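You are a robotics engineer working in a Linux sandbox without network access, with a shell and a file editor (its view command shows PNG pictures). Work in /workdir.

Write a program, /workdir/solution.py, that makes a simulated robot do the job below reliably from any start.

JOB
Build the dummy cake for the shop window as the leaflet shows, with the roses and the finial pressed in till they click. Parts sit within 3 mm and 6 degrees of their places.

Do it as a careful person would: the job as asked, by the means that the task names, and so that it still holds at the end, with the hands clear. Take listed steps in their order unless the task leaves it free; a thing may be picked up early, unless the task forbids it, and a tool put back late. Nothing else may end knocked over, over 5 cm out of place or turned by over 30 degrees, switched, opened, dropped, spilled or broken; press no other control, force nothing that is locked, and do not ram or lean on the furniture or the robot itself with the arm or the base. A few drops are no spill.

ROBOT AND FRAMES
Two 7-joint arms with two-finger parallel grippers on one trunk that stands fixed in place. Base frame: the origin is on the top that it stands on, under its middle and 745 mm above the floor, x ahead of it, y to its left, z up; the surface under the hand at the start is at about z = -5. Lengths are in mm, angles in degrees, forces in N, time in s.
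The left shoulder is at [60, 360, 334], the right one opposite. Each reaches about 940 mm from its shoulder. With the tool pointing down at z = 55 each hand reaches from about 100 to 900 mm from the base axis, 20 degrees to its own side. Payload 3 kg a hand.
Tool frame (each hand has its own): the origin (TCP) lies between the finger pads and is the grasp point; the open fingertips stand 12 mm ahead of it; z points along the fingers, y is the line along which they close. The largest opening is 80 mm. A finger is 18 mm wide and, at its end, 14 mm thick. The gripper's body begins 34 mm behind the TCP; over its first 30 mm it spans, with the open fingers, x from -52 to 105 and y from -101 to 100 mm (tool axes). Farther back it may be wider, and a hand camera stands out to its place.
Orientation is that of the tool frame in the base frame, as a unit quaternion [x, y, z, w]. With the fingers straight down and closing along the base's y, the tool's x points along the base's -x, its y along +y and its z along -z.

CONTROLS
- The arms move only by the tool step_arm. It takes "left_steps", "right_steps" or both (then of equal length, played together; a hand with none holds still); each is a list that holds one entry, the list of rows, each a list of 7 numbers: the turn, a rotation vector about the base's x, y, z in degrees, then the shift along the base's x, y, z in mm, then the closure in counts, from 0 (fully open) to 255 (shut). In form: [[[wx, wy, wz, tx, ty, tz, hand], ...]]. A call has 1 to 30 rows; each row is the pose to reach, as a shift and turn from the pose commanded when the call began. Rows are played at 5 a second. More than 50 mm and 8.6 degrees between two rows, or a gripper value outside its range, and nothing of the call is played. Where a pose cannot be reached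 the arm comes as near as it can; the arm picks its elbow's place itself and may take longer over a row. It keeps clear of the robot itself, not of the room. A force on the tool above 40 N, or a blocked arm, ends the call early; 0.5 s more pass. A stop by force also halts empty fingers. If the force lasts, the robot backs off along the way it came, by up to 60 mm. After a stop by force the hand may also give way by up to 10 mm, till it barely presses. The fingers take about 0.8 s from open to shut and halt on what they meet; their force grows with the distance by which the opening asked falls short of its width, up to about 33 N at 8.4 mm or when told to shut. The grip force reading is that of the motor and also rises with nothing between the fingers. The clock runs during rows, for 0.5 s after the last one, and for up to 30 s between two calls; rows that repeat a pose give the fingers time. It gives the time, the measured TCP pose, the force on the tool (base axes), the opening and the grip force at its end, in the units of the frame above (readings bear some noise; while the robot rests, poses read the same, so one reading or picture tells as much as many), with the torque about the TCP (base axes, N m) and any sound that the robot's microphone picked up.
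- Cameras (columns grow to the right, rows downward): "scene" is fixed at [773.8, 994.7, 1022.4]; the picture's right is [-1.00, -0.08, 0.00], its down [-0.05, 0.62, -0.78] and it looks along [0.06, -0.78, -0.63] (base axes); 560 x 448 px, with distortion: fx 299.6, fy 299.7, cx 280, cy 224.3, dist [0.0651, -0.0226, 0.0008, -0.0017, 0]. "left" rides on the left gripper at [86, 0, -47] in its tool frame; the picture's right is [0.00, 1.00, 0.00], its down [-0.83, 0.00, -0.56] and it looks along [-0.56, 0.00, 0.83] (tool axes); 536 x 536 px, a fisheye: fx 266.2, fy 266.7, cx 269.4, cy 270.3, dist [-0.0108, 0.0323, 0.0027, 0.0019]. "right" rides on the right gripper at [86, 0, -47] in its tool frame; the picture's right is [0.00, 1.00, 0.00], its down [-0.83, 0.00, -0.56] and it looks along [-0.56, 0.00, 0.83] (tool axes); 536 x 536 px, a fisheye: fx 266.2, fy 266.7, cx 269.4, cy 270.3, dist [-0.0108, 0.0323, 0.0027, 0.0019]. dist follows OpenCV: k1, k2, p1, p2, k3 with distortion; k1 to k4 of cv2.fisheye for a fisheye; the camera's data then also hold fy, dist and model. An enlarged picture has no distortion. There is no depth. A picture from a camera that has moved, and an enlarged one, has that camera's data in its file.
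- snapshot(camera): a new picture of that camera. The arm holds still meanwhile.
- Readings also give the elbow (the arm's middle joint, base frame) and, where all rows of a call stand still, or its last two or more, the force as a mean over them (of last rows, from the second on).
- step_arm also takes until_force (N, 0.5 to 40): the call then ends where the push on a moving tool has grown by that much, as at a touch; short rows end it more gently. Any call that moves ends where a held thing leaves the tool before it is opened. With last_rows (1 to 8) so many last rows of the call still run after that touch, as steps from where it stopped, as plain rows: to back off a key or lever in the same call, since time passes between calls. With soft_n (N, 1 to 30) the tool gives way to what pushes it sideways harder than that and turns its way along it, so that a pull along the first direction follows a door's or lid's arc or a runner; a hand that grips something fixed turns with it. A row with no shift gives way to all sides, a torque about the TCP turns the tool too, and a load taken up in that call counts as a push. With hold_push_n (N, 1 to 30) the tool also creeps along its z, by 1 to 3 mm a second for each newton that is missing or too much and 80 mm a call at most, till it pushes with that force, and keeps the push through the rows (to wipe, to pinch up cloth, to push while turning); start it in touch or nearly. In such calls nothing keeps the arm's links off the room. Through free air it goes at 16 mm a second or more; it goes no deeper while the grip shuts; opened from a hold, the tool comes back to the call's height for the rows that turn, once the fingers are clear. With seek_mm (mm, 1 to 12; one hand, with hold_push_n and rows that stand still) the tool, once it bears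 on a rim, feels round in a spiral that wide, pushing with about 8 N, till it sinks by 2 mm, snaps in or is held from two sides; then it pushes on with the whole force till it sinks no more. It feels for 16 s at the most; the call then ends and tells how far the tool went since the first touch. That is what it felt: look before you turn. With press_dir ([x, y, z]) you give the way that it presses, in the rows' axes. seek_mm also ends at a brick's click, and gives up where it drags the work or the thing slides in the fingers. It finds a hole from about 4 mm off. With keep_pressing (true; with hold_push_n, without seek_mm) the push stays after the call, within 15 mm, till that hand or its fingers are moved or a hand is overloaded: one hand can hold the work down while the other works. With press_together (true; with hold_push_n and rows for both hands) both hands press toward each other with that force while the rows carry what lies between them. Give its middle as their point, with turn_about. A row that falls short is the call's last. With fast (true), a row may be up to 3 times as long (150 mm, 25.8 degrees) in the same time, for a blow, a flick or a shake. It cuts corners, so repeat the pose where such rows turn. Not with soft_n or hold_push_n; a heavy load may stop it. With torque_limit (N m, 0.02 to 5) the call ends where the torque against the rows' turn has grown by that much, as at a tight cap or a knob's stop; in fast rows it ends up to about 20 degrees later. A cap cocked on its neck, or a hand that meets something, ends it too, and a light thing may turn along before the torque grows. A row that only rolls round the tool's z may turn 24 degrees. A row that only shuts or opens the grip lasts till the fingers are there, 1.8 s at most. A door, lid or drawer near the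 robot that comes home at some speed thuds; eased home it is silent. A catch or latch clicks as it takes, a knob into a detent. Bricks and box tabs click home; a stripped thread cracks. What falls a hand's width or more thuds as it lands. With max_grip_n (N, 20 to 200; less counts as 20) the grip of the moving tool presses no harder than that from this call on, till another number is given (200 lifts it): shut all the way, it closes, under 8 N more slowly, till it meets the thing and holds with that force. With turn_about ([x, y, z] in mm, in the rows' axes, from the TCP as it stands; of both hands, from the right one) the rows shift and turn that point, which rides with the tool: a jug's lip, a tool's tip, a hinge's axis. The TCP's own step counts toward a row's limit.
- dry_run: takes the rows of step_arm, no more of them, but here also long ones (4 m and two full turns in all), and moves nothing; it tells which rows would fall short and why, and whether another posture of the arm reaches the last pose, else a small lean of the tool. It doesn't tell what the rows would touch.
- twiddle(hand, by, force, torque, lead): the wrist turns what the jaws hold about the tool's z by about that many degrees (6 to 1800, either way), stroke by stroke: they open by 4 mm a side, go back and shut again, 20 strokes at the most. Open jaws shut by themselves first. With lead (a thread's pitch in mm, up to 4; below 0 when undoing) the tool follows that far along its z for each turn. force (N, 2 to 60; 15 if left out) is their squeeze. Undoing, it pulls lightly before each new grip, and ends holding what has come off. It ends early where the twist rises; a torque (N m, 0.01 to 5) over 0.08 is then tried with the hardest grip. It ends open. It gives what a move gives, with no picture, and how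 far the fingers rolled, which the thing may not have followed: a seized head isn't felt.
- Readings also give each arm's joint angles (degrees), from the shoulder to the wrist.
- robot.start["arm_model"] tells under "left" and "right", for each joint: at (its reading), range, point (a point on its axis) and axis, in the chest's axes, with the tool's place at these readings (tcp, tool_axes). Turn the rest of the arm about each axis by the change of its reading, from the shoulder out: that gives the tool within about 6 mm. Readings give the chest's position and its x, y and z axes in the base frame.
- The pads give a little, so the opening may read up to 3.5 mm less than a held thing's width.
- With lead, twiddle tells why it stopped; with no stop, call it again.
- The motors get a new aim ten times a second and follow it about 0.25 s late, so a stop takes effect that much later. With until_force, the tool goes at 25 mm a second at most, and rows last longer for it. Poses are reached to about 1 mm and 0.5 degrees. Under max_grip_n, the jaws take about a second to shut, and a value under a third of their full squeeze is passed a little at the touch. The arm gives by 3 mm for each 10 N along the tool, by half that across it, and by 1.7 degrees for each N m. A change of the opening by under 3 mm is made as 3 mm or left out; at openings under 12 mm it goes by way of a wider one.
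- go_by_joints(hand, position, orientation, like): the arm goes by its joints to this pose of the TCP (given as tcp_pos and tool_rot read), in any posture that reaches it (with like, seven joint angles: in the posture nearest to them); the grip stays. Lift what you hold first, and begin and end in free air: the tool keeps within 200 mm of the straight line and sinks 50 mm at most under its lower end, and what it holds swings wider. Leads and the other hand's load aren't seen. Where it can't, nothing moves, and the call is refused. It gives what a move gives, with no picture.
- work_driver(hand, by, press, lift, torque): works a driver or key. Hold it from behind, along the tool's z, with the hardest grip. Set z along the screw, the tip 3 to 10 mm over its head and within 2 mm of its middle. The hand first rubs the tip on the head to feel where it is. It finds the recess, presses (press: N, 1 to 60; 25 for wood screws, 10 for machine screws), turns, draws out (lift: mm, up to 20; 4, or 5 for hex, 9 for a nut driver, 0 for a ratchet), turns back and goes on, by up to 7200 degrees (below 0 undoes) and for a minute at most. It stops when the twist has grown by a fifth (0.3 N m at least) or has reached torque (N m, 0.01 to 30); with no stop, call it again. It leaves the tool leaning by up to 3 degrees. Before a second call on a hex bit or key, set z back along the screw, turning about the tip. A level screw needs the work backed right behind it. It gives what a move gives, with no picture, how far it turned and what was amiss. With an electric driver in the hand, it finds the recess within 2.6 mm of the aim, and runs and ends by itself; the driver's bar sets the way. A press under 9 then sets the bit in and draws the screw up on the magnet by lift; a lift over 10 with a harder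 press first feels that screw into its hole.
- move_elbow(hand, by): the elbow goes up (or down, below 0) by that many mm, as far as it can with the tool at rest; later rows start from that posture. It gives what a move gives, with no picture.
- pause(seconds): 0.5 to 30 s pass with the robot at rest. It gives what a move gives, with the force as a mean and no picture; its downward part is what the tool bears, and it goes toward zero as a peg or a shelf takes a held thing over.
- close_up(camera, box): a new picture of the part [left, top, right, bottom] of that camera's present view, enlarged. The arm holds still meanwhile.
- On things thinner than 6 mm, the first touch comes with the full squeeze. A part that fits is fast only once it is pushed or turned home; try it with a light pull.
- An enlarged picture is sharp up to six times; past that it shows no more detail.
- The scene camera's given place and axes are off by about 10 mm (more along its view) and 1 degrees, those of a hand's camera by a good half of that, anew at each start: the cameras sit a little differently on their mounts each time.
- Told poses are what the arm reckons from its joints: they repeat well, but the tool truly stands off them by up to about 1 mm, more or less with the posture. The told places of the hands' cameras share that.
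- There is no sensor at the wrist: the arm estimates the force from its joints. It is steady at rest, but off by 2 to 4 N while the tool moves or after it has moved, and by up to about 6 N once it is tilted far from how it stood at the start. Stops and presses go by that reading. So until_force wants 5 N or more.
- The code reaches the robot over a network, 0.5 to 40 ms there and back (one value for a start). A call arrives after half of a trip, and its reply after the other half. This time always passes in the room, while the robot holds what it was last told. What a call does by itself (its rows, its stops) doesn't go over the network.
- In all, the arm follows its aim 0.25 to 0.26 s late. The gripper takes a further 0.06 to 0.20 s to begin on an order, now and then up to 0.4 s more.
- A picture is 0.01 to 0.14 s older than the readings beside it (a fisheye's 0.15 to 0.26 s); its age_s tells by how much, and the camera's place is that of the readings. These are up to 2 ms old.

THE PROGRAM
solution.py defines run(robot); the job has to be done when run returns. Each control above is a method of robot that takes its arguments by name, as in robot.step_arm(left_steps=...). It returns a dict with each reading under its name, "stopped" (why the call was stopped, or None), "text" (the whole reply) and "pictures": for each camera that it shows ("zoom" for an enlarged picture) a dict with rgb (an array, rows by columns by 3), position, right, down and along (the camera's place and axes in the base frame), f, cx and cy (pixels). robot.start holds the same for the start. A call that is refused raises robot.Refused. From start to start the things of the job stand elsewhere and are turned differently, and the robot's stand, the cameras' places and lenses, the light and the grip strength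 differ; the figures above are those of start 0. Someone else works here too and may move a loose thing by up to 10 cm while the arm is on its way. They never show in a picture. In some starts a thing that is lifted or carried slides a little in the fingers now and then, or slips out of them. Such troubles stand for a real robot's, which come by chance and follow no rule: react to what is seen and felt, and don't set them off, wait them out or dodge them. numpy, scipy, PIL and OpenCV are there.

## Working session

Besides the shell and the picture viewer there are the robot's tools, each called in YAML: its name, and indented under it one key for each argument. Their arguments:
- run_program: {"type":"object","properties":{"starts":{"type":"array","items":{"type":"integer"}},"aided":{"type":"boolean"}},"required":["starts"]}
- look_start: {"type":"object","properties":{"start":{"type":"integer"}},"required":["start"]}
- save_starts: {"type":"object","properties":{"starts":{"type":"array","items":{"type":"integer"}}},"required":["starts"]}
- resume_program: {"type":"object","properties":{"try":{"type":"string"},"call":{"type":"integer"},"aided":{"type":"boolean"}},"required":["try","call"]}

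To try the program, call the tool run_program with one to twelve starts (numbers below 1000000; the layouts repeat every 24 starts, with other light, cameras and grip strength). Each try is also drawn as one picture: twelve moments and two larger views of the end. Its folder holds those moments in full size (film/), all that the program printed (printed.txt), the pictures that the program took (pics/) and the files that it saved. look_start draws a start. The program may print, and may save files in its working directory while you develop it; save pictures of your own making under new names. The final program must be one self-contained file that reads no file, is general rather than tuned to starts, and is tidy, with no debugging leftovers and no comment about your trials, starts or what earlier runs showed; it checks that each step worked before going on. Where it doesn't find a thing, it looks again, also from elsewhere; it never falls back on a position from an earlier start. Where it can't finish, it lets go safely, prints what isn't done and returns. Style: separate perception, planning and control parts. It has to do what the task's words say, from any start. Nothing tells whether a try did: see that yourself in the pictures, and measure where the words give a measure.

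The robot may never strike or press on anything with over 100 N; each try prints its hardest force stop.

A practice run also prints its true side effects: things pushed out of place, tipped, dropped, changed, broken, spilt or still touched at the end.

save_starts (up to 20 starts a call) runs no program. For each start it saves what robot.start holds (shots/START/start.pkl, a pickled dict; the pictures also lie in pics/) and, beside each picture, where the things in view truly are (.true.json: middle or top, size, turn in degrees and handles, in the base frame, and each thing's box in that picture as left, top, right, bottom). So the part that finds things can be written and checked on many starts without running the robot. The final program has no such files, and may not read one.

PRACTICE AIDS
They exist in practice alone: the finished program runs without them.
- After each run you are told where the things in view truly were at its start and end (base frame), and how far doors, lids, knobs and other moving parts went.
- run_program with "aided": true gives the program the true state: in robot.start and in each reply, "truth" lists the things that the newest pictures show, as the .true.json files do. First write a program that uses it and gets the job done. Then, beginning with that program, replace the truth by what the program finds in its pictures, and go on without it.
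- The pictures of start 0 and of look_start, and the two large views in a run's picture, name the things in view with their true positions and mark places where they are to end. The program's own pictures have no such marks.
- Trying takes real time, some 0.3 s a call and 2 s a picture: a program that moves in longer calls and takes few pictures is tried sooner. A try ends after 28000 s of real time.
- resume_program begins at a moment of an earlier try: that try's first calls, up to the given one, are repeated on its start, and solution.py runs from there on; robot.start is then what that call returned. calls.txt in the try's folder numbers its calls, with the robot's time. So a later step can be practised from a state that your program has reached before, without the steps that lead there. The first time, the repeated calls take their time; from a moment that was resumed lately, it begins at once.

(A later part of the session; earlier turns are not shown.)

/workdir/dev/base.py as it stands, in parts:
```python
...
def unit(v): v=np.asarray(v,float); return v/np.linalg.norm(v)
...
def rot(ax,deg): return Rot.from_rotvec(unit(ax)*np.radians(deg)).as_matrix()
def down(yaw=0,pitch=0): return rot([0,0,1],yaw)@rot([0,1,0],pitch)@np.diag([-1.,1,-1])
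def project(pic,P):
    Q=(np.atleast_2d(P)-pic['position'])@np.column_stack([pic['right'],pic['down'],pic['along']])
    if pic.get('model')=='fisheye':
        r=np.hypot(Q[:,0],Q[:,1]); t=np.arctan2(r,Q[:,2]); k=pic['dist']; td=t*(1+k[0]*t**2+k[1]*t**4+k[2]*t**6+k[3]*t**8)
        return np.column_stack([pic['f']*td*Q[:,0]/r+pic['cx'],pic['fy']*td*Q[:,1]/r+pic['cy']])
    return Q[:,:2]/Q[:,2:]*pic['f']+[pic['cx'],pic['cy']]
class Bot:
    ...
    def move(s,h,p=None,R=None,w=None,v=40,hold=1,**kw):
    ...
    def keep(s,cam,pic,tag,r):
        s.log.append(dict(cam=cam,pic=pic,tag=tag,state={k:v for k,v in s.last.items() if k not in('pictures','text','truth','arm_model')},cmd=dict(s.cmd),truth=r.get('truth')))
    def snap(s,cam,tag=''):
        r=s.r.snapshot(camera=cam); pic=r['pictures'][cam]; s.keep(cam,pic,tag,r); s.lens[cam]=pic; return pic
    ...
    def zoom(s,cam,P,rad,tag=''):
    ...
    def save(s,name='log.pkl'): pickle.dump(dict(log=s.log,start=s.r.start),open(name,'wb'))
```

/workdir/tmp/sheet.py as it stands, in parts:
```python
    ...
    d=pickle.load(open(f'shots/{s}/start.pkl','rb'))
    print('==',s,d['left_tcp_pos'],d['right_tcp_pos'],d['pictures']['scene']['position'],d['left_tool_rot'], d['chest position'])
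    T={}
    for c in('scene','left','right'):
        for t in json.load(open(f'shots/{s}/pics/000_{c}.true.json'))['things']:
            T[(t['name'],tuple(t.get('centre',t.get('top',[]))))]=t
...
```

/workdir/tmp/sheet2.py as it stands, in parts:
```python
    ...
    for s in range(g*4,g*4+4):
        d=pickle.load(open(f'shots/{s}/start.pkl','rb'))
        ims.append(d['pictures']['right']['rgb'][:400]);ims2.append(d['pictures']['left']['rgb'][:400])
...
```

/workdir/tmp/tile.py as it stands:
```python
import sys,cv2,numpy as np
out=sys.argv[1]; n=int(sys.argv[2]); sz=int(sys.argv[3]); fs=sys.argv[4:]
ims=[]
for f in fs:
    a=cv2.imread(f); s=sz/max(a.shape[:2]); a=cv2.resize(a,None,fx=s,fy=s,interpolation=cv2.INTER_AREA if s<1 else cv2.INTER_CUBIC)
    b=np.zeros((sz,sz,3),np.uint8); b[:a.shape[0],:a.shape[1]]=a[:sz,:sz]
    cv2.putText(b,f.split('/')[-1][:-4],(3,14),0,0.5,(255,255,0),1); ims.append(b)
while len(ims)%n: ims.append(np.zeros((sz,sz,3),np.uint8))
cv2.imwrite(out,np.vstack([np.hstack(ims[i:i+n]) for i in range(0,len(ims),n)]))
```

run_program:
  starts: [2,24,25,27]
  aided: true

```text
start 2: the program ran to its end; ended at 16 s after 20 calls; force stops 0; side effects: none; picture: runs/006_start2/film.png
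truly, at the start (base frame, mm): middle cake tier middle [490.0, -162.0, 42.0], turned 117.0 degrees; top cake tier middle [658.0, -313.0, 37.0], turned -144.0 degrees; cake pillar middle [663.0, 109.0, 24.0], turned 88.0 degrees; cake pillar middle [592.0, 315.0, 14.0], turned -178.0 degrees; cake pillar middle [355.0, 473.0, 24.0], turned 61.0 degrees; cake pillar middle [552.0, 491.0, 24.0], turned -156.0 degrees; cake pillar middle [331.0, 349.0, 24.0], turned -31.0 degrees; cake pillar middle [458.0, 427.0, 40.0], turned 97.0 degrees; pink sugar rose middle [713.0, 43.0, 2.0], turned 174.0 degrees; pink sugar rose middle [464.0, 378.0, 23.0], turned 7.0 degrees; pink sugar rose middle [480.0, 484.0, 2.0], turned 44.0 degrees; pink sugar rose middle [281.0, 416.0, 2.0], turned 84.0 degrees; pink sugar rose middle [664.0, 2.0, 15.0], turned 135.0 degrees; pink sugar rose middle [660.0, 388.0, 2.0], turned 57.0 degrees; yellow sugar rose middle [605.0, 244.0, 15.0], turned 61.0 degrees; yellow sugar rose middle [638.0, 160.0, 15.0], turned -173.0 degrees
truly, at the end (base frame, mm): middle cake tier middle [490.0, -162.0, 42.0], turned 117.0 degrees; top cake tier middle [658.0, -313.0, 37.0], turned -144.0 degrees; cake pillar middle [663.0, 109.0, 24.0], turned 88.0 degrees; cake pillar middle [592.0, 315.0, 14.0], turned -178.0 degrees; cake pillar middle [355.0, 473.0, 24.0], turned 61.0 degrees; cake pillar middle [552.0, 491.0, 24.0], turned -156.0 degrees; cake pillar middle [331.0, 349.0, 24.0], turned -31.0 degrees; cake pillar middle [458.0, 427.0, 40.0], turned 97.0 degrees; pink sugar rose middle [713.0, 43.0, 2.0], turned 174.0 degrees; pink sugar rose middle [464.0, 378.0, 23.0], turned 7.0 degrees; pink sugar rose middle [480.0, 484.0, 2.0],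 turned 44.0 degrees; pink sugar rose middle [281.0, 416.0, 2.0], turned 84.0 degrees; pink sugar rose middle [664.0, 2.0, 15.0], turned 135.0 degrees; pink sugar rose middle [660.0, 388.0, 2.0], turned 57.0 degrees; yellow sugar rose middle [605.0, 244.0, 15.0], turned 61.0 degrees; yellow sugar rose middle [638.0, 160.0, 15.0], turned -173.0 degrees

start 24: the program ran to its end; ended at 16 s after 20 calls; force stops 0; side effects: none; picture: runs/006_start24/film.png
truly, at the start (base frame, mm): middle cake tier middle [554.0, -198.0, 48.0], turned 113.0 degrees; top cake tier middle [718.0, -365.0, 42.0], turned -43.0 degrees; cake pillar middle [737.0, 259.0, 29.0], turned 84.0 degrees; cake pillar middle [490.0, 253.0, 45.0], turned 93.0 degrees; cake pillar middle [379.0, 445.0, 5.0], turned 72.0 degrees; cake pillar middle [725.0, 158.0, 17.0], turned -77.0 degrees; cake pillar middle [502.0, 468.0, 5.0], turned 109.0 degrees; cake pillar middle [749.0, 386.0, 5.0], turned 20.0 degrees; pink sugar rose middle [704.0, 249.0, 20.0], turned -44.0 degrees; pink sugar rose middle [774.0, 401.0, 4.0], turned 108.0 degrees; pink sugar rose middle [652.0, 262.0, 28.0], turned 3.0 degrees; pink sugar rose middle [445.0, 236.0, 20.0], turned -163.0 degrees; pink sugar rose middle [704.0, 362.0, 18.0], turned -162.0 degrees; pink sugar rose middle [569.0, 494.0, 6.0], turned -120.0 degrees; yellow sugar rose middle [706.0, 313.0, 20.0], turned -43.0 degrees; yellow sugar rose middle [369.0, 307.0, 6.0], turned 5.0 degrees
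truly, at the end (base frame, mm): middle cake tier middle [554.0, -198.0, 48.0], turned 113.0 degrees; top cake tier middle [718.0, -365.0, 42.0], turned -43.0 degrees; cake pillar middle [737.0, 259.0, 29.0], turned 84.0 degrees; cake pillar middle [490.0, 253.0, 45.0], turned 93.0 degrees; cake pillar middle [379.0, 445.0, 5.0], turned 72.0 degrees; cake pillar middle [725.0, 158.0, 17.0], turned -77.0 degrees; cake pillar middle [502.0, 468.0, 5.0], turned 109.0 degrees; cake pillar middle [749.0, 386.0, 5.0], turned 20.0 degrees; pink sugar rose middle [704.0, 249.0, 20.0], turned -44.0 degrees; pink sugar rose middle [774.0, 401.0, 4.0], turned 108.0 degrees; pink sugar rose middle [652.0, 262.0, 28.0], turned 3.0 degrees; pink sugar rose middle [445.0, 236.0, 20.0], turned -163.0 degrees; pink sugar rose middle [704.0, 362.0, 18.0], turned -162.0 degrees; pink sugar rose middle [569.0, 494.0, 6.0], turned -120.0 degrees; yellow sugar rose middle [706.0, 313.0, 20.0], turned -43.0 degrees; yellow sugar rose middle [369.0, 307.0, 6.0], turned 5.0 degrees

start 25: the program ran to its end; ended at 16 s after 20 calls; force stops 0; side effects: none; picture: runs/006_start25/film.png
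truly, at the start (base frame, mm): middle cake tier middle [506.0, -303.0, 46.0], turned 109.0 degrees; top cake tier middle [679.0, -424.0, 41.0], turned -104.0 degrees; cake pillar middle [684.0, 89.0, 11.0], turned -88.0 degrees; cake pillar middle [671.0, 276.0, 29.0], turned 77.0 degrees; cake pillar middle [687.0, 39.0, 29.0], turned -87.0 degrees; cake pillar middle [640.0, 134.0, 19.0], turned -148.0 degrees; cake pillar middle [431.0, 274.0, 44.0], turned 92.0 degrees; cake pillar middle [329.0, 186.0, 6.0], turned 153.0 degrees; pink sugar rose middle [399.0, 132.0, 20.0], turned -44.0 degrees; pink sugar rose middle [630.0, 354.0, 7.0], turned -102.0 degrees; pink sugar rose middle [669.0, 137.0, 10.0], turned -19.0 degrees; pink sugar rose middle [551.0, 344.0, 7.0], turned -153.0 degrees; pink sugar rose middle [667.0, -172.0, 20.0], turned 157.0 degrees; pink sugar rose middle [638.0, 184.0, 20.0], turned -51.0 degrees; yellow sugar rose middle [352.0, 309.0, 12.0], turned 176.0 degrees; yellow sugar rose middle [382.0, 248.0, 20.0], turned -86.0 degrees
truly, at the end (base frame, mm): middle cake tier middle [506.0, -303.0, 46.0], turned 109.0 degrees; top cake tier middle [679.0, -424.0, 41.0], turned -104.0 degrees; cake pillar middle [684.0, 89.0, 11.0], turned -88.0 degrees; cake pillar middle [671.0, 276.0, 29.0], turned 77.0 degrees; cake pillar middle [687.0, 39.0, 29.0], turned -87.0 degrees; cake pillar middle [640.0, 134.0, 19.0], turned -148.0 degrees; cake pillar middle [431.0, 274.0, 44.0], turned 92.0 degrees; cake pillar middle [329.0, 186.0, 6.0], turned 153.0 degrees; pink sugar rose middle [399.0, 132.0, 20.0], turned -44.0 degrees; pink sugar rose middle [630.0, 354.0, 7.0], turned -102.0 degrees; pink sugar rose middle [669.0, 137.0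, 10.0], turned -19.0 degrees; pink sugar rose middle [551.0, 344.0, 7.0], turned -153.0 degrees; pink sugar rose middle [667.0, -172.0, 20.0], turned 157.0 degrees; pink sugar rose middle [638.0, 184.0, 20.0], turned -51.0 degrees; yellow sugar rose middle [352.0, 309.0, 12.0], turned 176.0 degrees; yellow sugar rose middle [382.0, 248.0, 20.0], turned -86.0 degrees

start 27: the program ran to its end; ended at 16 s after 20 calls; force stops 0; side effects: none; picture: runs/006_start27/film.png
truly, at the start (base frame, mm): middle cake tier middle [542.0, -353.0, 46.0], turned -154.0 degrees; top cake tier middle [733.0, -442.0, 37.0], turned 23.0 degrees; cake pillar middle [392.0, 118.0, 5.0], turned -89.0 degrees; cake pillar middle [500.0, 108.0, 44.0], turned 89.0 degrees; cake pillar middle [501.0, 157.0, 44.0], turned 88.0 degrees; cake pillar middle [747.0, -1.0, 11.0], turned -96.0 degrees; cake pillar middle [699.0, 84.0, 18.0], turned -174.0 degrees; cake pillar middle [577.0, 292.0, 29.0], turned 111.0 degrees; pink sugar rose middle [440.0, 325.0, 7.0], turned -3.0 degrees; pink sugar rose middle [423.0, 225.0, 11.0], turned -162.0 degrees; pink sugar rose middle [688.0, 28.0, 18.0], turned -110.0 degrees; pink sugar rose middle [702.0, 269.0, 20.0], turned -50.0 degrees; pink sugar rose middle [411.0, -6.0, 5.0], turned -108.0 degrees; pink sugar rose middle [647.0, 303.0, 6.0], turned -19.0 degrees; yellow sugar rose middle [799.0, 133.0, 4.0], turned 17.0 degrees; yellow sugar rose middle [724.0, 138.0, 18.0], turned -134.0 degrees
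truly, at the end (base frame, mm): middle cake tier middle [542.0, -353.0, 46.0], turned -154.0 degrees; top cake tier middle [733.0, -442.0, 37.0], turned 23.0 degrees; cake pillar middle [392.0, 118.0, 5.0], turned -89.0 degrees; cake pillar middle [500.0, 108.0, 44.0], turned 89.0 degrees; cake pillar middle [501.0, 157.0, 44.0], turned 88.0 degrees; cake pillar middle [747.0, -1.0, 11.0], turned -96.0 degrees; cake pillar middle [699.0, 84.0, 18.0], turned -174.0 degrees; cake pillar middle [577.0, 292.0, 29.0], turned 111.0 degrees; pink sugar rose middle [440.0, 325.0, 7.0], turned -3.0 degrees; pink sugar rose middle [423.0, 225.0, 11.0], turned -162.0 degrees; pink sugar rose middle [688.0, 28.0, 18.0], turned -110.0 degrees; pink sugar rose middle [702.0, 269.0, 20.0], turned -50.0 degrees; pink sugar rose middle [411.0, -6.0, 5.0], turned -108.0 degrees; pink sugar rose middle [647.0, 303.0, 6.0], turned -19.0 degrees; yellow sugar rose middle [799.0, 133.0, 4.0], turned 17.0 degrees; yellow sugar rose middle [724.0, 138.0, 18.0], turned -134.0 degrees
```

```bash
cd /workdir; ls -ld --time-style=full-iso runs/*/film.png runs/*/solution.py; python3 tmp/tile.py tmp/a.png 4 450 runs/*_start2/pics/*zoom.png runs/*_start2/pics/0[0-9][1-9]_[lr]*.png
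```

```text
-rw-r--r-- 1 agent agent 1046816 1970-01-01 00:00:00.000000000 +0000 runs/003_start1/film.png
-rw-r--r-- 1 agent agent    1171 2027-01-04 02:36:50.511962458 +0000 runs/003_start1/solution.py
-rw-r--r-- 1 agent agent 1047554 1970-01-01 00:00:00.000000000 +0000 runs/004_start1/film.png
-rw-r--r-- 1 agent agent     766 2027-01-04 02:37:52.704617201 +0000 runs/004_start1/solution.py
-rw-r--r-- 1 agent agent 1207587 1970-01-01 00:00:00.000000000 +0000 runs/005_start1/film.png
-rw-r--r-- 1 agent agent    5359 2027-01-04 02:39:51.720632767 +0000 runs/005_start1/solution.py
-rw-r--r-- 1 agent agent 1075608 1970-01-01 00:00:00.000000000 +0000 runs/006_start2/film.png
-rw-r--r-- 1 agent agent    4253 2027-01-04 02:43:14.285101973 +0000 runs/006_start2/solution.py
-rw-r--r-- 1 agent agent 1061968 1970-01-01 00:00:00.000000000 +0000 runs/006_start24/film.png
-rw-r--r-- 1 agent agent    4253 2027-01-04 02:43:20.027701651 +0000 runs/006_start24/solution.py
-rw-r--r-- 1 agent agent 1085264 1970-01-01 00:00:00.000000000 +0000 runs/006_start25/film.png
-rw-r--r-- 1 agent agent    4253 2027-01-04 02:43:10.790029872 +0000 runs/006_start25/solution.py
-rw-r--r-- 1 agent agent 1123580 1970-01-01 00:00:00.000000000 +0000 runs/006_start27/film.png
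-rw-r--r-- 1 agent agent    4253 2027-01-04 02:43:19.965018485 +0000 runs/006_start27/solution.py
```

View /workdir/tmp/a.png

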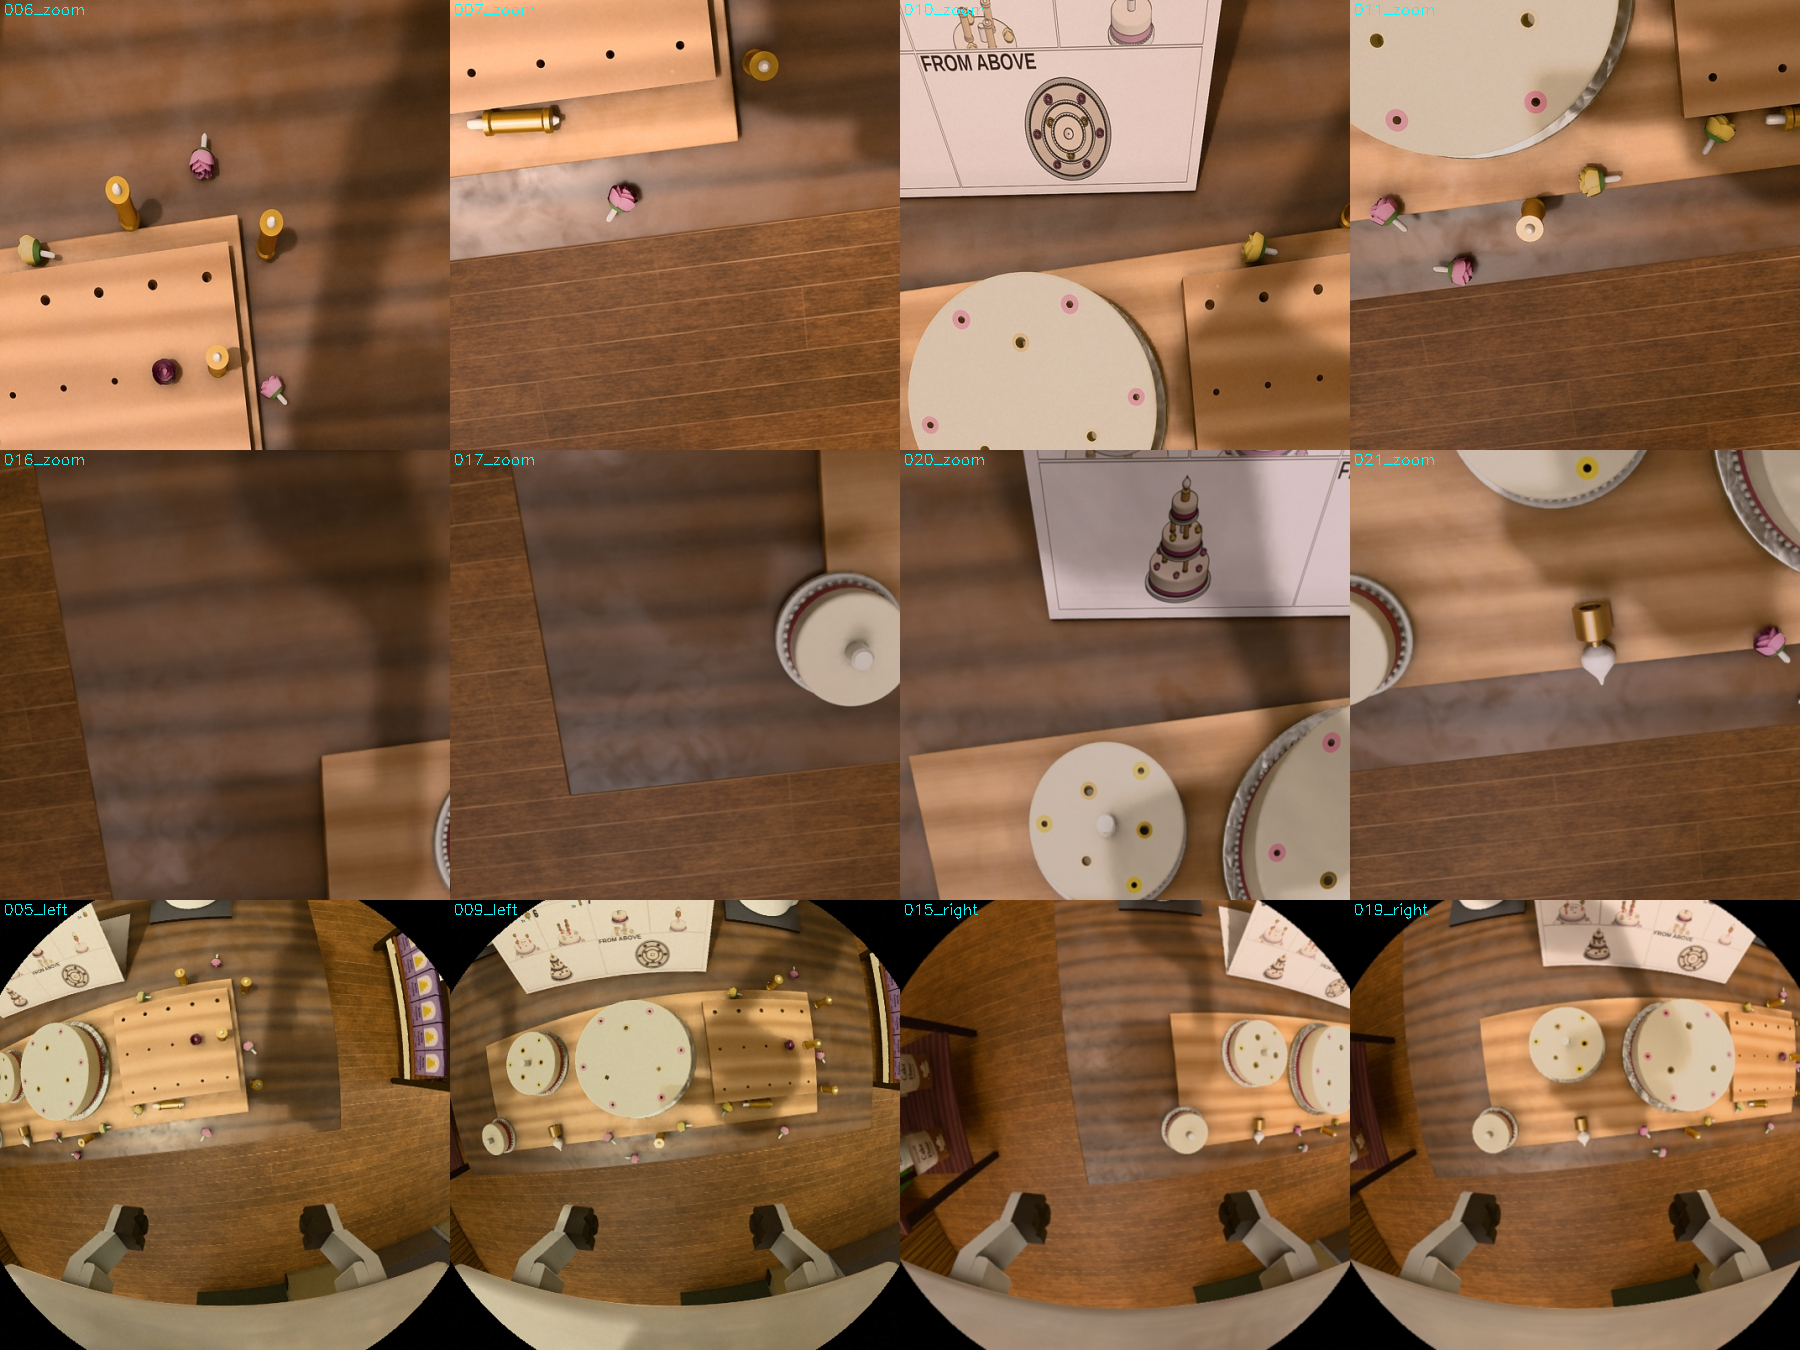

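```bash
cd /workdir; cat > tmp/lay.py <<'E'
import pickle,cv2,numpy as np,json,sys
sys.path.insert(0,'dev')
from base import *
from collections import Counter
C=Counter(); ims=[]; allp=[]
for s in range(24):
    d=pickle.load(open(f'shots/{s}/start.pkl','rb'))
    T={}
    for c in('scene','left','right'):
        for t in json.load(open(f'shots/{s}/pics/000_{c}.true.json'))['things']:
            T[(t['name'],tuple(t['centre']))]=t
    for k,t in T.items(): C[(k[0].split()[-1],int(round(t['tilt']/5)*5))]+=1; allp.append(t['centre'])
    z=[t['foot_top_z'][0] for k,t in T.items() if 'middle' in k[0]][0]
    X,Y=np.meshgrid(np.arange(230,880,2.),np.arange(-620,580,2.),indexing='ij')
    P=np.stack([X,Y,X*0+z],-1).reshape(-1,3)
    o=[]
    for c in('right','left'):
        uv=project(d['pictures'][c],P).reshape(*X.shape,2).astype(np.float32)
        o.append(cv2.remap(d['pictures'][c]['rgb'],uv[...,0],uv[...,1],cv2.INTER_CUBIC))
    ym=(d['left_tcp_pos'][1]+d['right_tcp_pos'][1])/2
    im=np.where((Y<ym)[...,None],o[0],o[1]).copy(); cv2.putText(im,str(s),(5,20),0,.7,(0,255,255),2); ims.append(im)
print(sorted(C.items())); print(np.min(allp,0),np.max(allp,0))
for g in range(2):
    cv2.imwrite(f'tmp/lay{g}.png',np.vstack([np.hstack(ims[g*12+i*3:g*12+i*3+3]) for i in range(4)])[...,::-1])
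E
python3 tmp/lay.py
```

```text
[(('pillar', 0), 56), (('pillar', 50), 1), (('pillar', 55), 1), (('pillar', 70), 8), (('pillar', 75), 1), (('pillar', 85), 3), (('pillar', 90), 61), (('pillar', 95), 2), (('pillar', 100), 7), (('pillar', 110), 4), (('rose', 0), 17), (('rose', 55), 1), (('rose', 60), 16), (('rose', 90), 130), (('rose', 105), 5), (('rose', 110), 1), (('rose', 145), 8), (('rose', 170), 1), (('rose', 180), 13), (('tier', 0), 41), (('tier', 10), 6), (('tier', 15), 1)]
[ 260. -527.   -1.] [807. 543.  51.]
```

View /workdir/tmp/lay0.png

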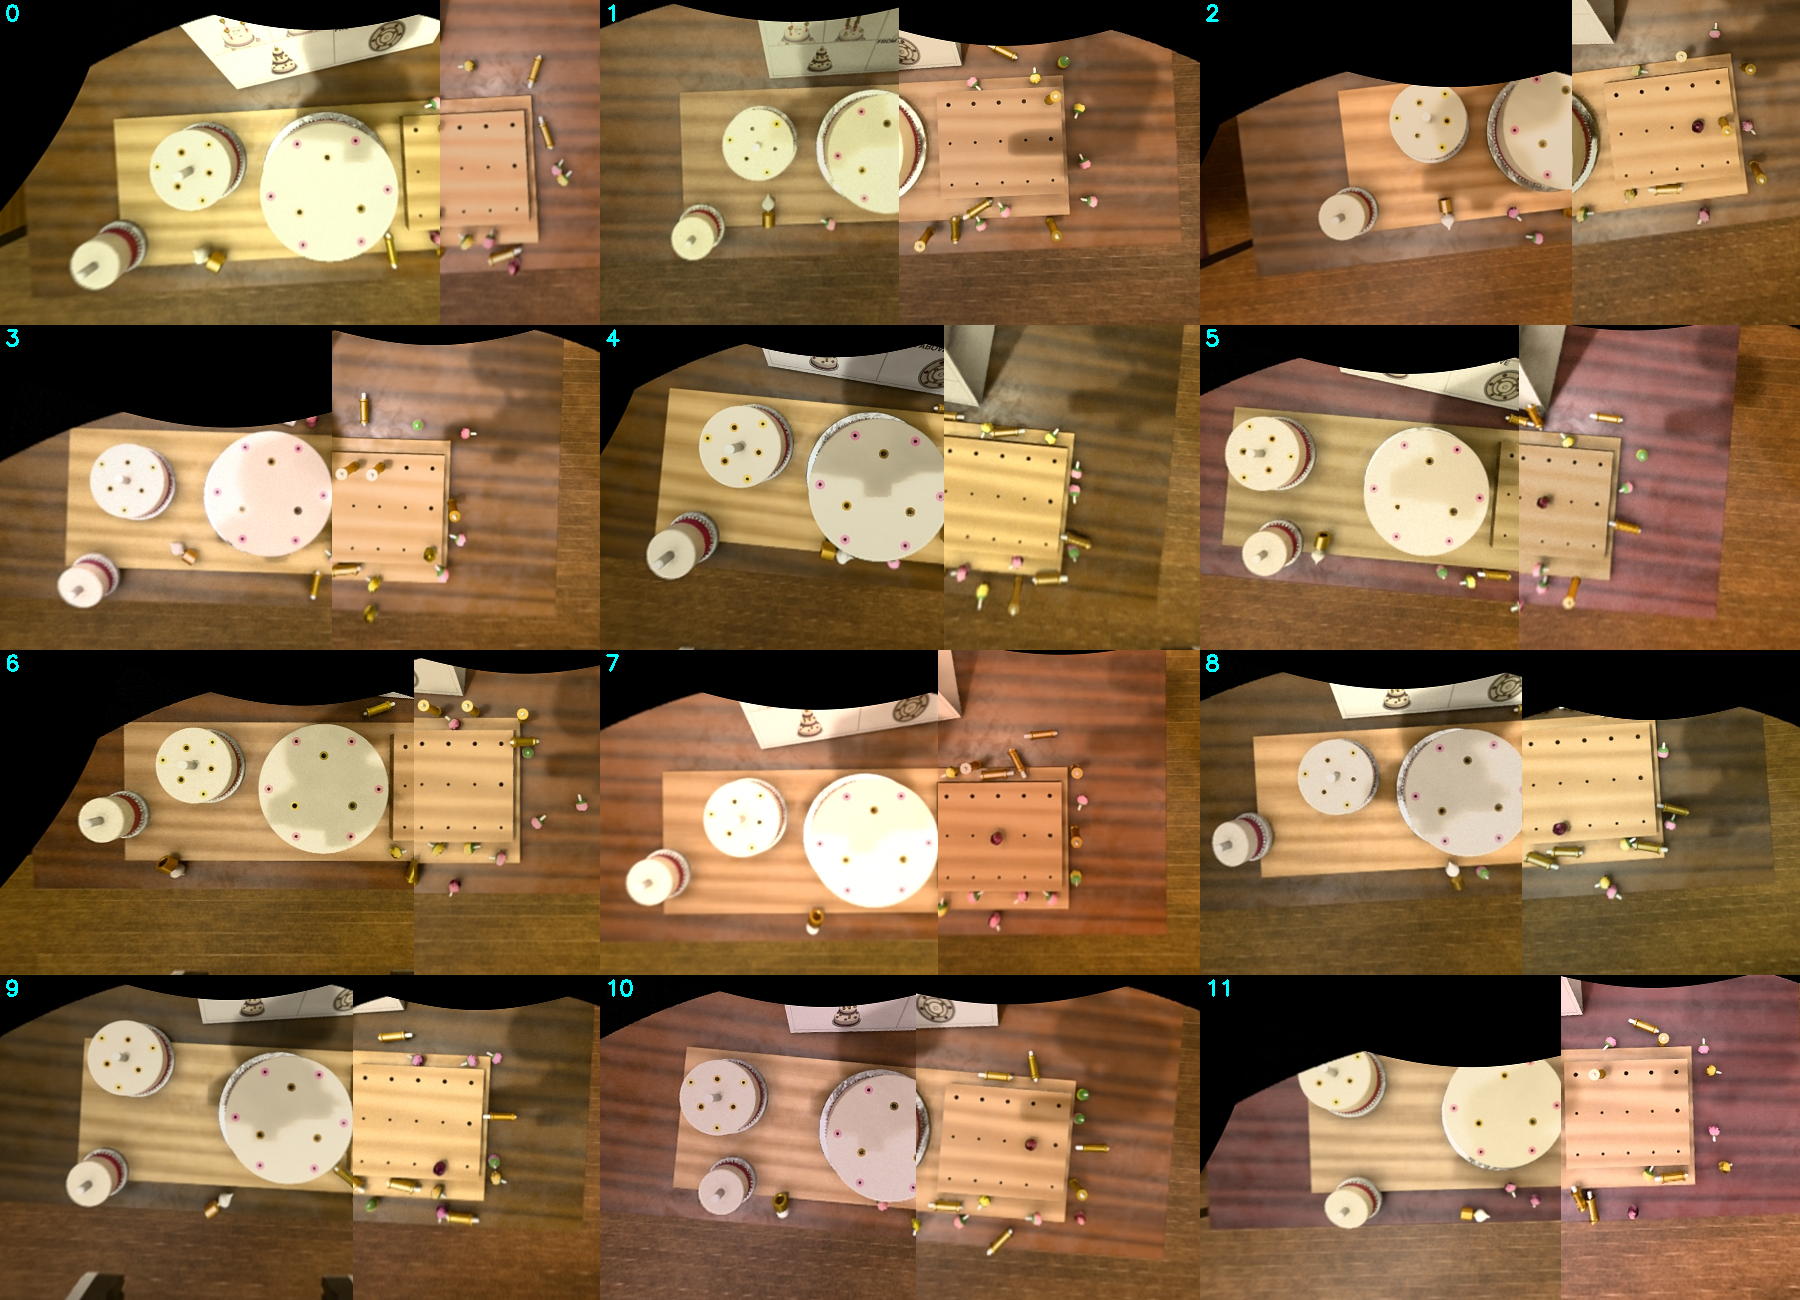

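View /workdir/tmp/lay1.png

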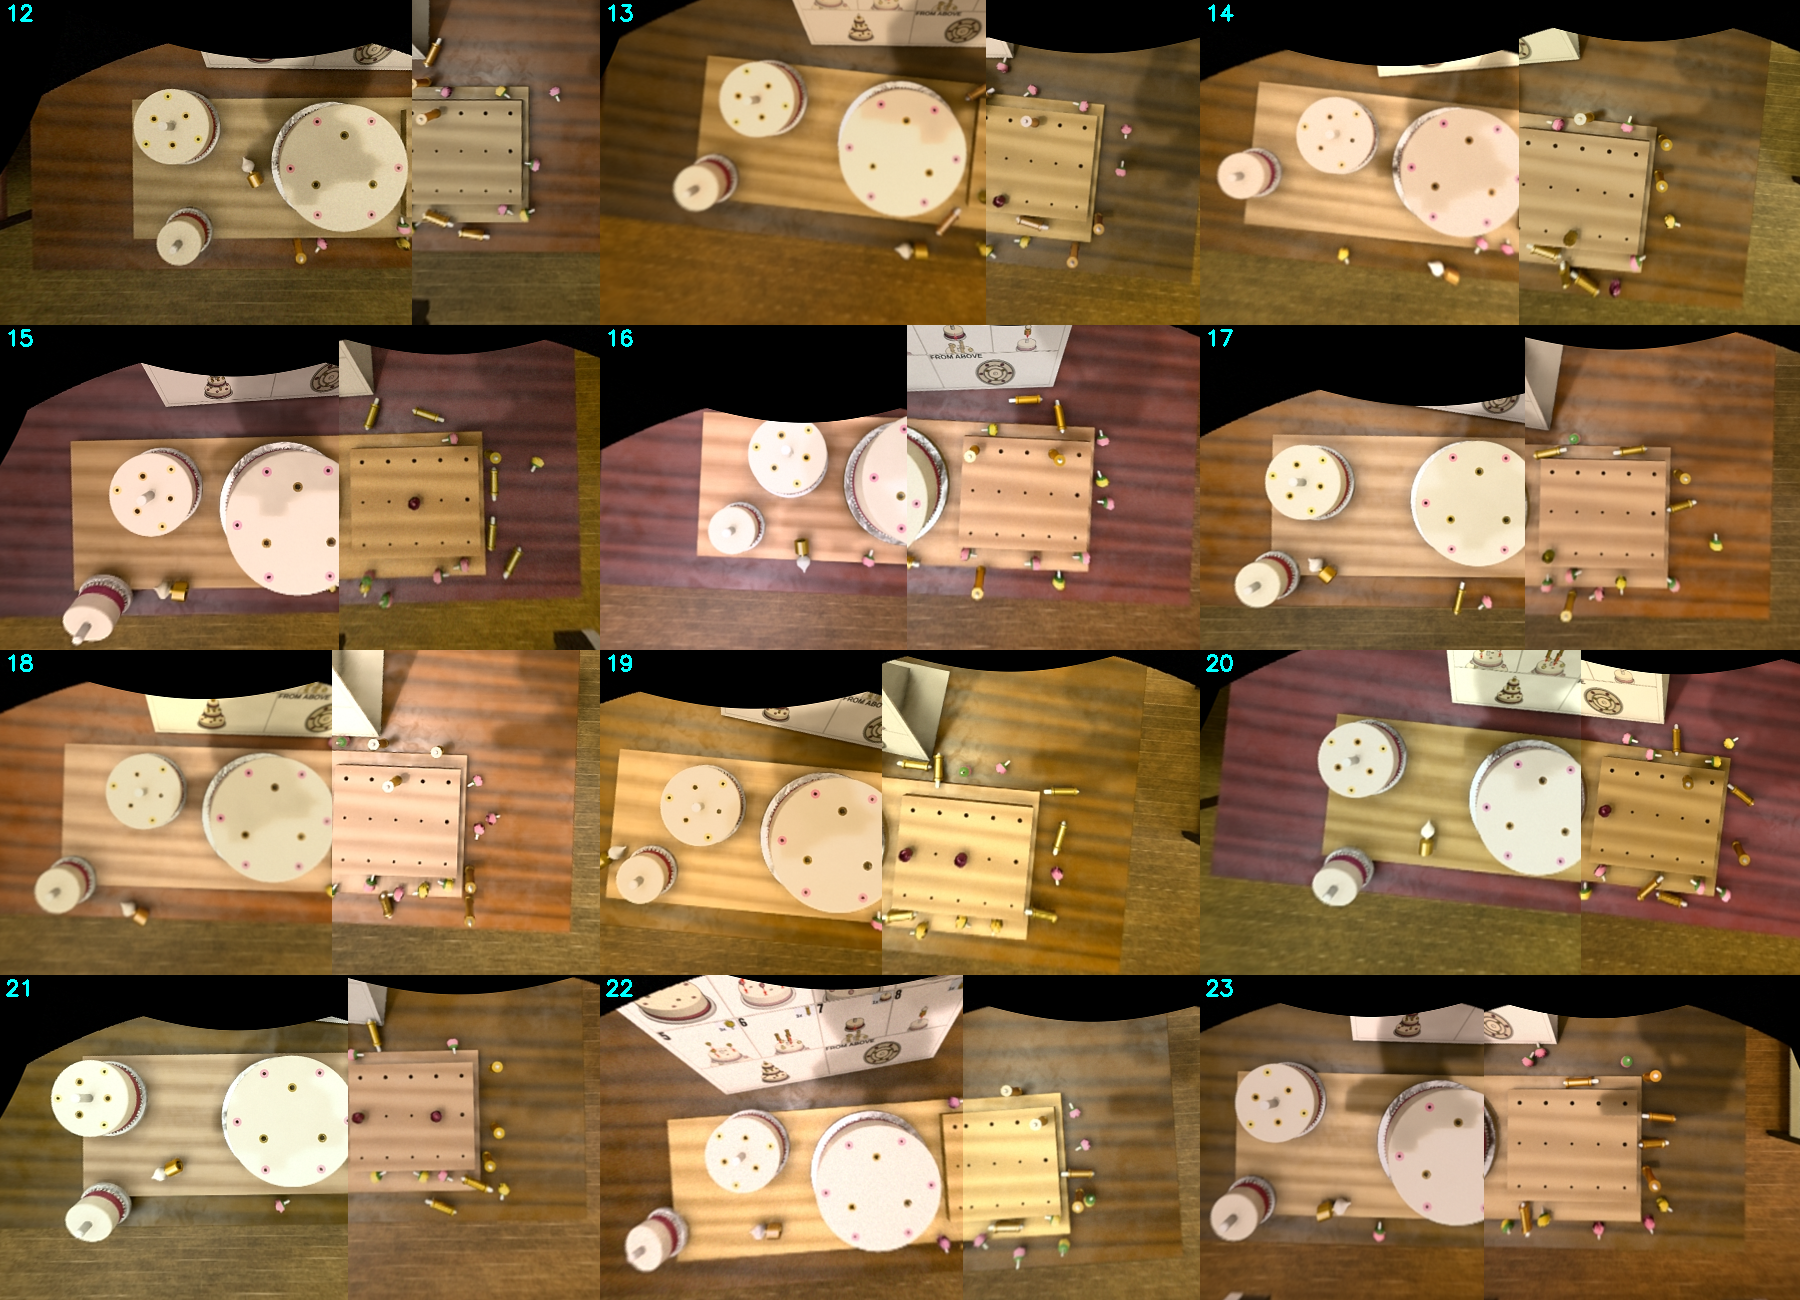

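```bash
cd /workdir
cat > tmp/h1.py <<'E'
import pickle,cv2,numpy as np,sys,glob
sys.path.insert(0,'dev')
from base import *
def rays(pic,uv):
    uv=np.asarray(uv,float)
    if pic.get('model')=='fisheye':
        K=np.array([[pic['f'],0,pic['cx']],[0,pic['fy'],pic['cy']],[0,0,1]])
        n=cv2.fisheye.undistortPoints(uv[None],K,pic['dist'])[0]
    else: n=(uv-[pic['cx'],pic['cy']])/pic['f']
    return np.column_stack([n,np.ones(len(n))])@np.array([pic['right'],pic['down'],pic['along']])
def onz(pic,uv,z):
    d=rays(pic,uv); return pic['position']+d*((z-pic['position'][2])/d[:,2])[:,None]
if __name__=='__main__':
  L=pickle.load(open('runs/006_start2/log.pkl','rb'))['log']
  pic=[l for l in L if l['tag']=='wide'][1]['pic']
  k=536/450
  P=onz(pic,(np.array([[600,1016],[649,1011],[681,1050],[661,1097],[612,1104],[580,1067],[626,1028],[661,1071],[608,1077]])-[450,900])*k,70)
  c=P[:6].mean(0); print(c,np.linalg.norm(P-c,axis=1),np.degrees(np.arctan2(*(P-c)[:,1::-1].T)))
E
python3 tmp/h1.py
```

```text
[508.00193963  58.95832207  70.        ] [93.75866113 86.89487706 89.73177911 89.90426413 88.68684252 93.34231807
 51.18236215 61.25974625 51.45271691] [-145.46842397  156.42191709   96.03142476   37.57101769  -21.98762849
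  -82.10919744 -174.23427059   64.38954141  -48.63859057]
```

```bash
cd /workdir; cat > dev/holes0.py <<'E'
def rays(pic,uv):
    uv=np.asarray(uv,float)
    if pic.get('model')=='fisheye':
        K=np.array([[pic['f'],0,pic['cx']],[0,pic['fy'],pic['cy']],[0,0,1]])
        n=cv2.fisheye.undistortPoints(uv[None],K,pic['dist'])[0]
    else: n=(uv-[pic['cx'],pic['cy']])/pic['f']
    return np.column_stack([n,np.ones(len(n))])@np.array([pic['right'],pic['down'],pic['along']])
def onz(pic,uv,z):
    d=rays(pic,uv); return pic['position']+d*((z-pic['position'][2])/d[:,2])[:,None]
def spots(pic):
    g=np.log(pic['rgb'][...,1:].astype(np.float32).mean(2)+10)
    d=cv2.morphologyEx(g,cv2.MORPH_BLACKHAT,cv2.getStructuringElement(cv2.MORPH_ELLIPSE,(13,13)))
    d=cv2.GaussianBlur(d,(0,0),1.2)
    cl=cv2.GaussianBlur(g+d,(0,0),2)
    m=(d==cv2.dilate(d,np.ones((7,7))))&(d>.25)&(cl>np.log(100))
    v,u=np.nonzero(m); return np.column_stack([u,v])
def ring(r,a): a=np.radians(a); return r*np.exp(1j*a)
PAT=np.r_[ring(90,np.arange(6)*60+30),ring(55,np.array([180,60,-60]))]
def find_base(pic):
    P=onz(pic,spots(pic),72); P=P[(P[:,0]>300)&(P[:,0]<800)&(abs(P[:,1])<400)]
    z=P[:,0]+1j*P[:,1]; best=(1e9,)
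    for a in z:
        for b in z:
            s=(b-a)/(PAT[3]-PAT[0])
            if .85<abs(s)<1.15 and abs(np.angle(s))<.5:
                c=(a+b)/2; e=np.minimum(abs((c+s*PAT)[:,None]-z).min(1),10).sum()
                if e<best[0]: best=(e,c,s)
    return best
E
cat > dev/e3.py <<'E'
CAMZ=unit([-.562,0,.827])
def aim(P,R,dist,ray=None):
    ray=unit([-.3,0,.95]) if ray is None else ray
    return np.array(P)-R@(np.array([86,0,-47])+ray*dist)
def run(robot):
    b=Bot(robot)
    so=sys.stdout; sys.stdout=open('out.txt','w')
    b.move('left',[600,430,380],down(0,20))
    b.move('right',[600,-140,380],down(0,20),hold=3)
    e,c,s=find_base(b.snap('right','wide')); print(e,c,s)
    C=np.array([c.real,c.imag,72])
    for h,sg in(('right',-1),('left',1)):
        b.move(h,[600,sg*140,380],down(0,20),hold=3)
        for yaw,tx,ty,dist in((0,0,15,330),(-sg*70,0,0,270),(-sg*160,sg*-15,0,270),(-sg*40,sg*-20,-15,270),(sg*70,0,10,270),(0,0,0,210)):
            R=rot([1,0,0],tx)@rot([0,1,0],ty)@down(yaw)
            b.move(h,aim(C,R,dist),R,hold=3)
            b.zoom(h,C,112,'cal')
        b.move(h,[600,sg*140,380],down(0,20),hold=3)
        for y in (140,430):
            b.move(h,[600,sg*y,380],hold=3)
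            b.snap(h,'wide')
            for x in (390,680):
                b.zoom(h,[x,sg*y,0],165,'survey')
            b.zoom(h,C+[0,sg*270,-50],170,'side')
        if h=='right':
            b.move(h,[C[0]-20,C[1]-100,330],down(0,40),hold=3); b.snap(h,'wide'); b.zoom(h,C+[-270,0,70],260,'leaf')
            b.move(h,[C[0]-60,C[1]-330,300],down(-40,40),hold=3); b.zoom(h,C+[-270,0,70],250,'leaf')
            b.move(h,[500,-480,380],down(0,0))
        else:
            b.move(h,[C[0]-200,C[1]+450,250],down(80,40),hold=3); b.zoom(h,C+[-270,100,70],250,'leaf')
    b.save(); sys.stdout.close(); sys.stdout=so
E
cat dev/base.py dev/holes0.py dev/e3.py > solution.py; python3 - <<'E'
import sys,glob,pickle
sys.path.insert(0,'/workdir')
from solution import *
for f in glob.glob('/workdir/runs/006*/log.pkl'):
    L=pickle.load(open(f,'rb'))['log']
    for l in [l for l in L if l['tag']=='wide'][1::2]:
        e,c,s=find_base(l['pic']); print(f,round(e,1),np.round(c,1),abs(s),np.degrees(np.angle(s)))
E
```

```text
/workdir/runs/006_start25/log.pkl 7.8 (503.9-90.6j) 0.9829248722945988 0.9714149857634612
/workdir/runs/006_start25/log.pkl 7.9 (517.1-79.5j) 0.9505392688063217 1.0963151616377897
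/workdir/runs/006_start2/log.pkl 5.3 (510+60.3j) 0.9719907909717045 7.3762948966583375
/workdir/runs/006_start2/log.pkl 7.8 (491.9+74.1j) 0.9997585892751405 6.5336952334575304
/workdir/runs/006_start24/log.pkl 7.4 (582.4+40.4j) 1.0073223230702304 3.344966117661895
/workdir/runs/006_start24/log.pkl 10.4 (575.8+42.2j) 1.0533533454588575 3.097725944039228
/workdir/runs/006_start27/log.pkl 7.9 (562.3-122.1j) 0.9923442024905299 -1.7964749687678447
/workdir/runs/006_start27/log.pkl 7.3 (571.1-110j) 0.9646997330988312 -1.7697359635595131
```

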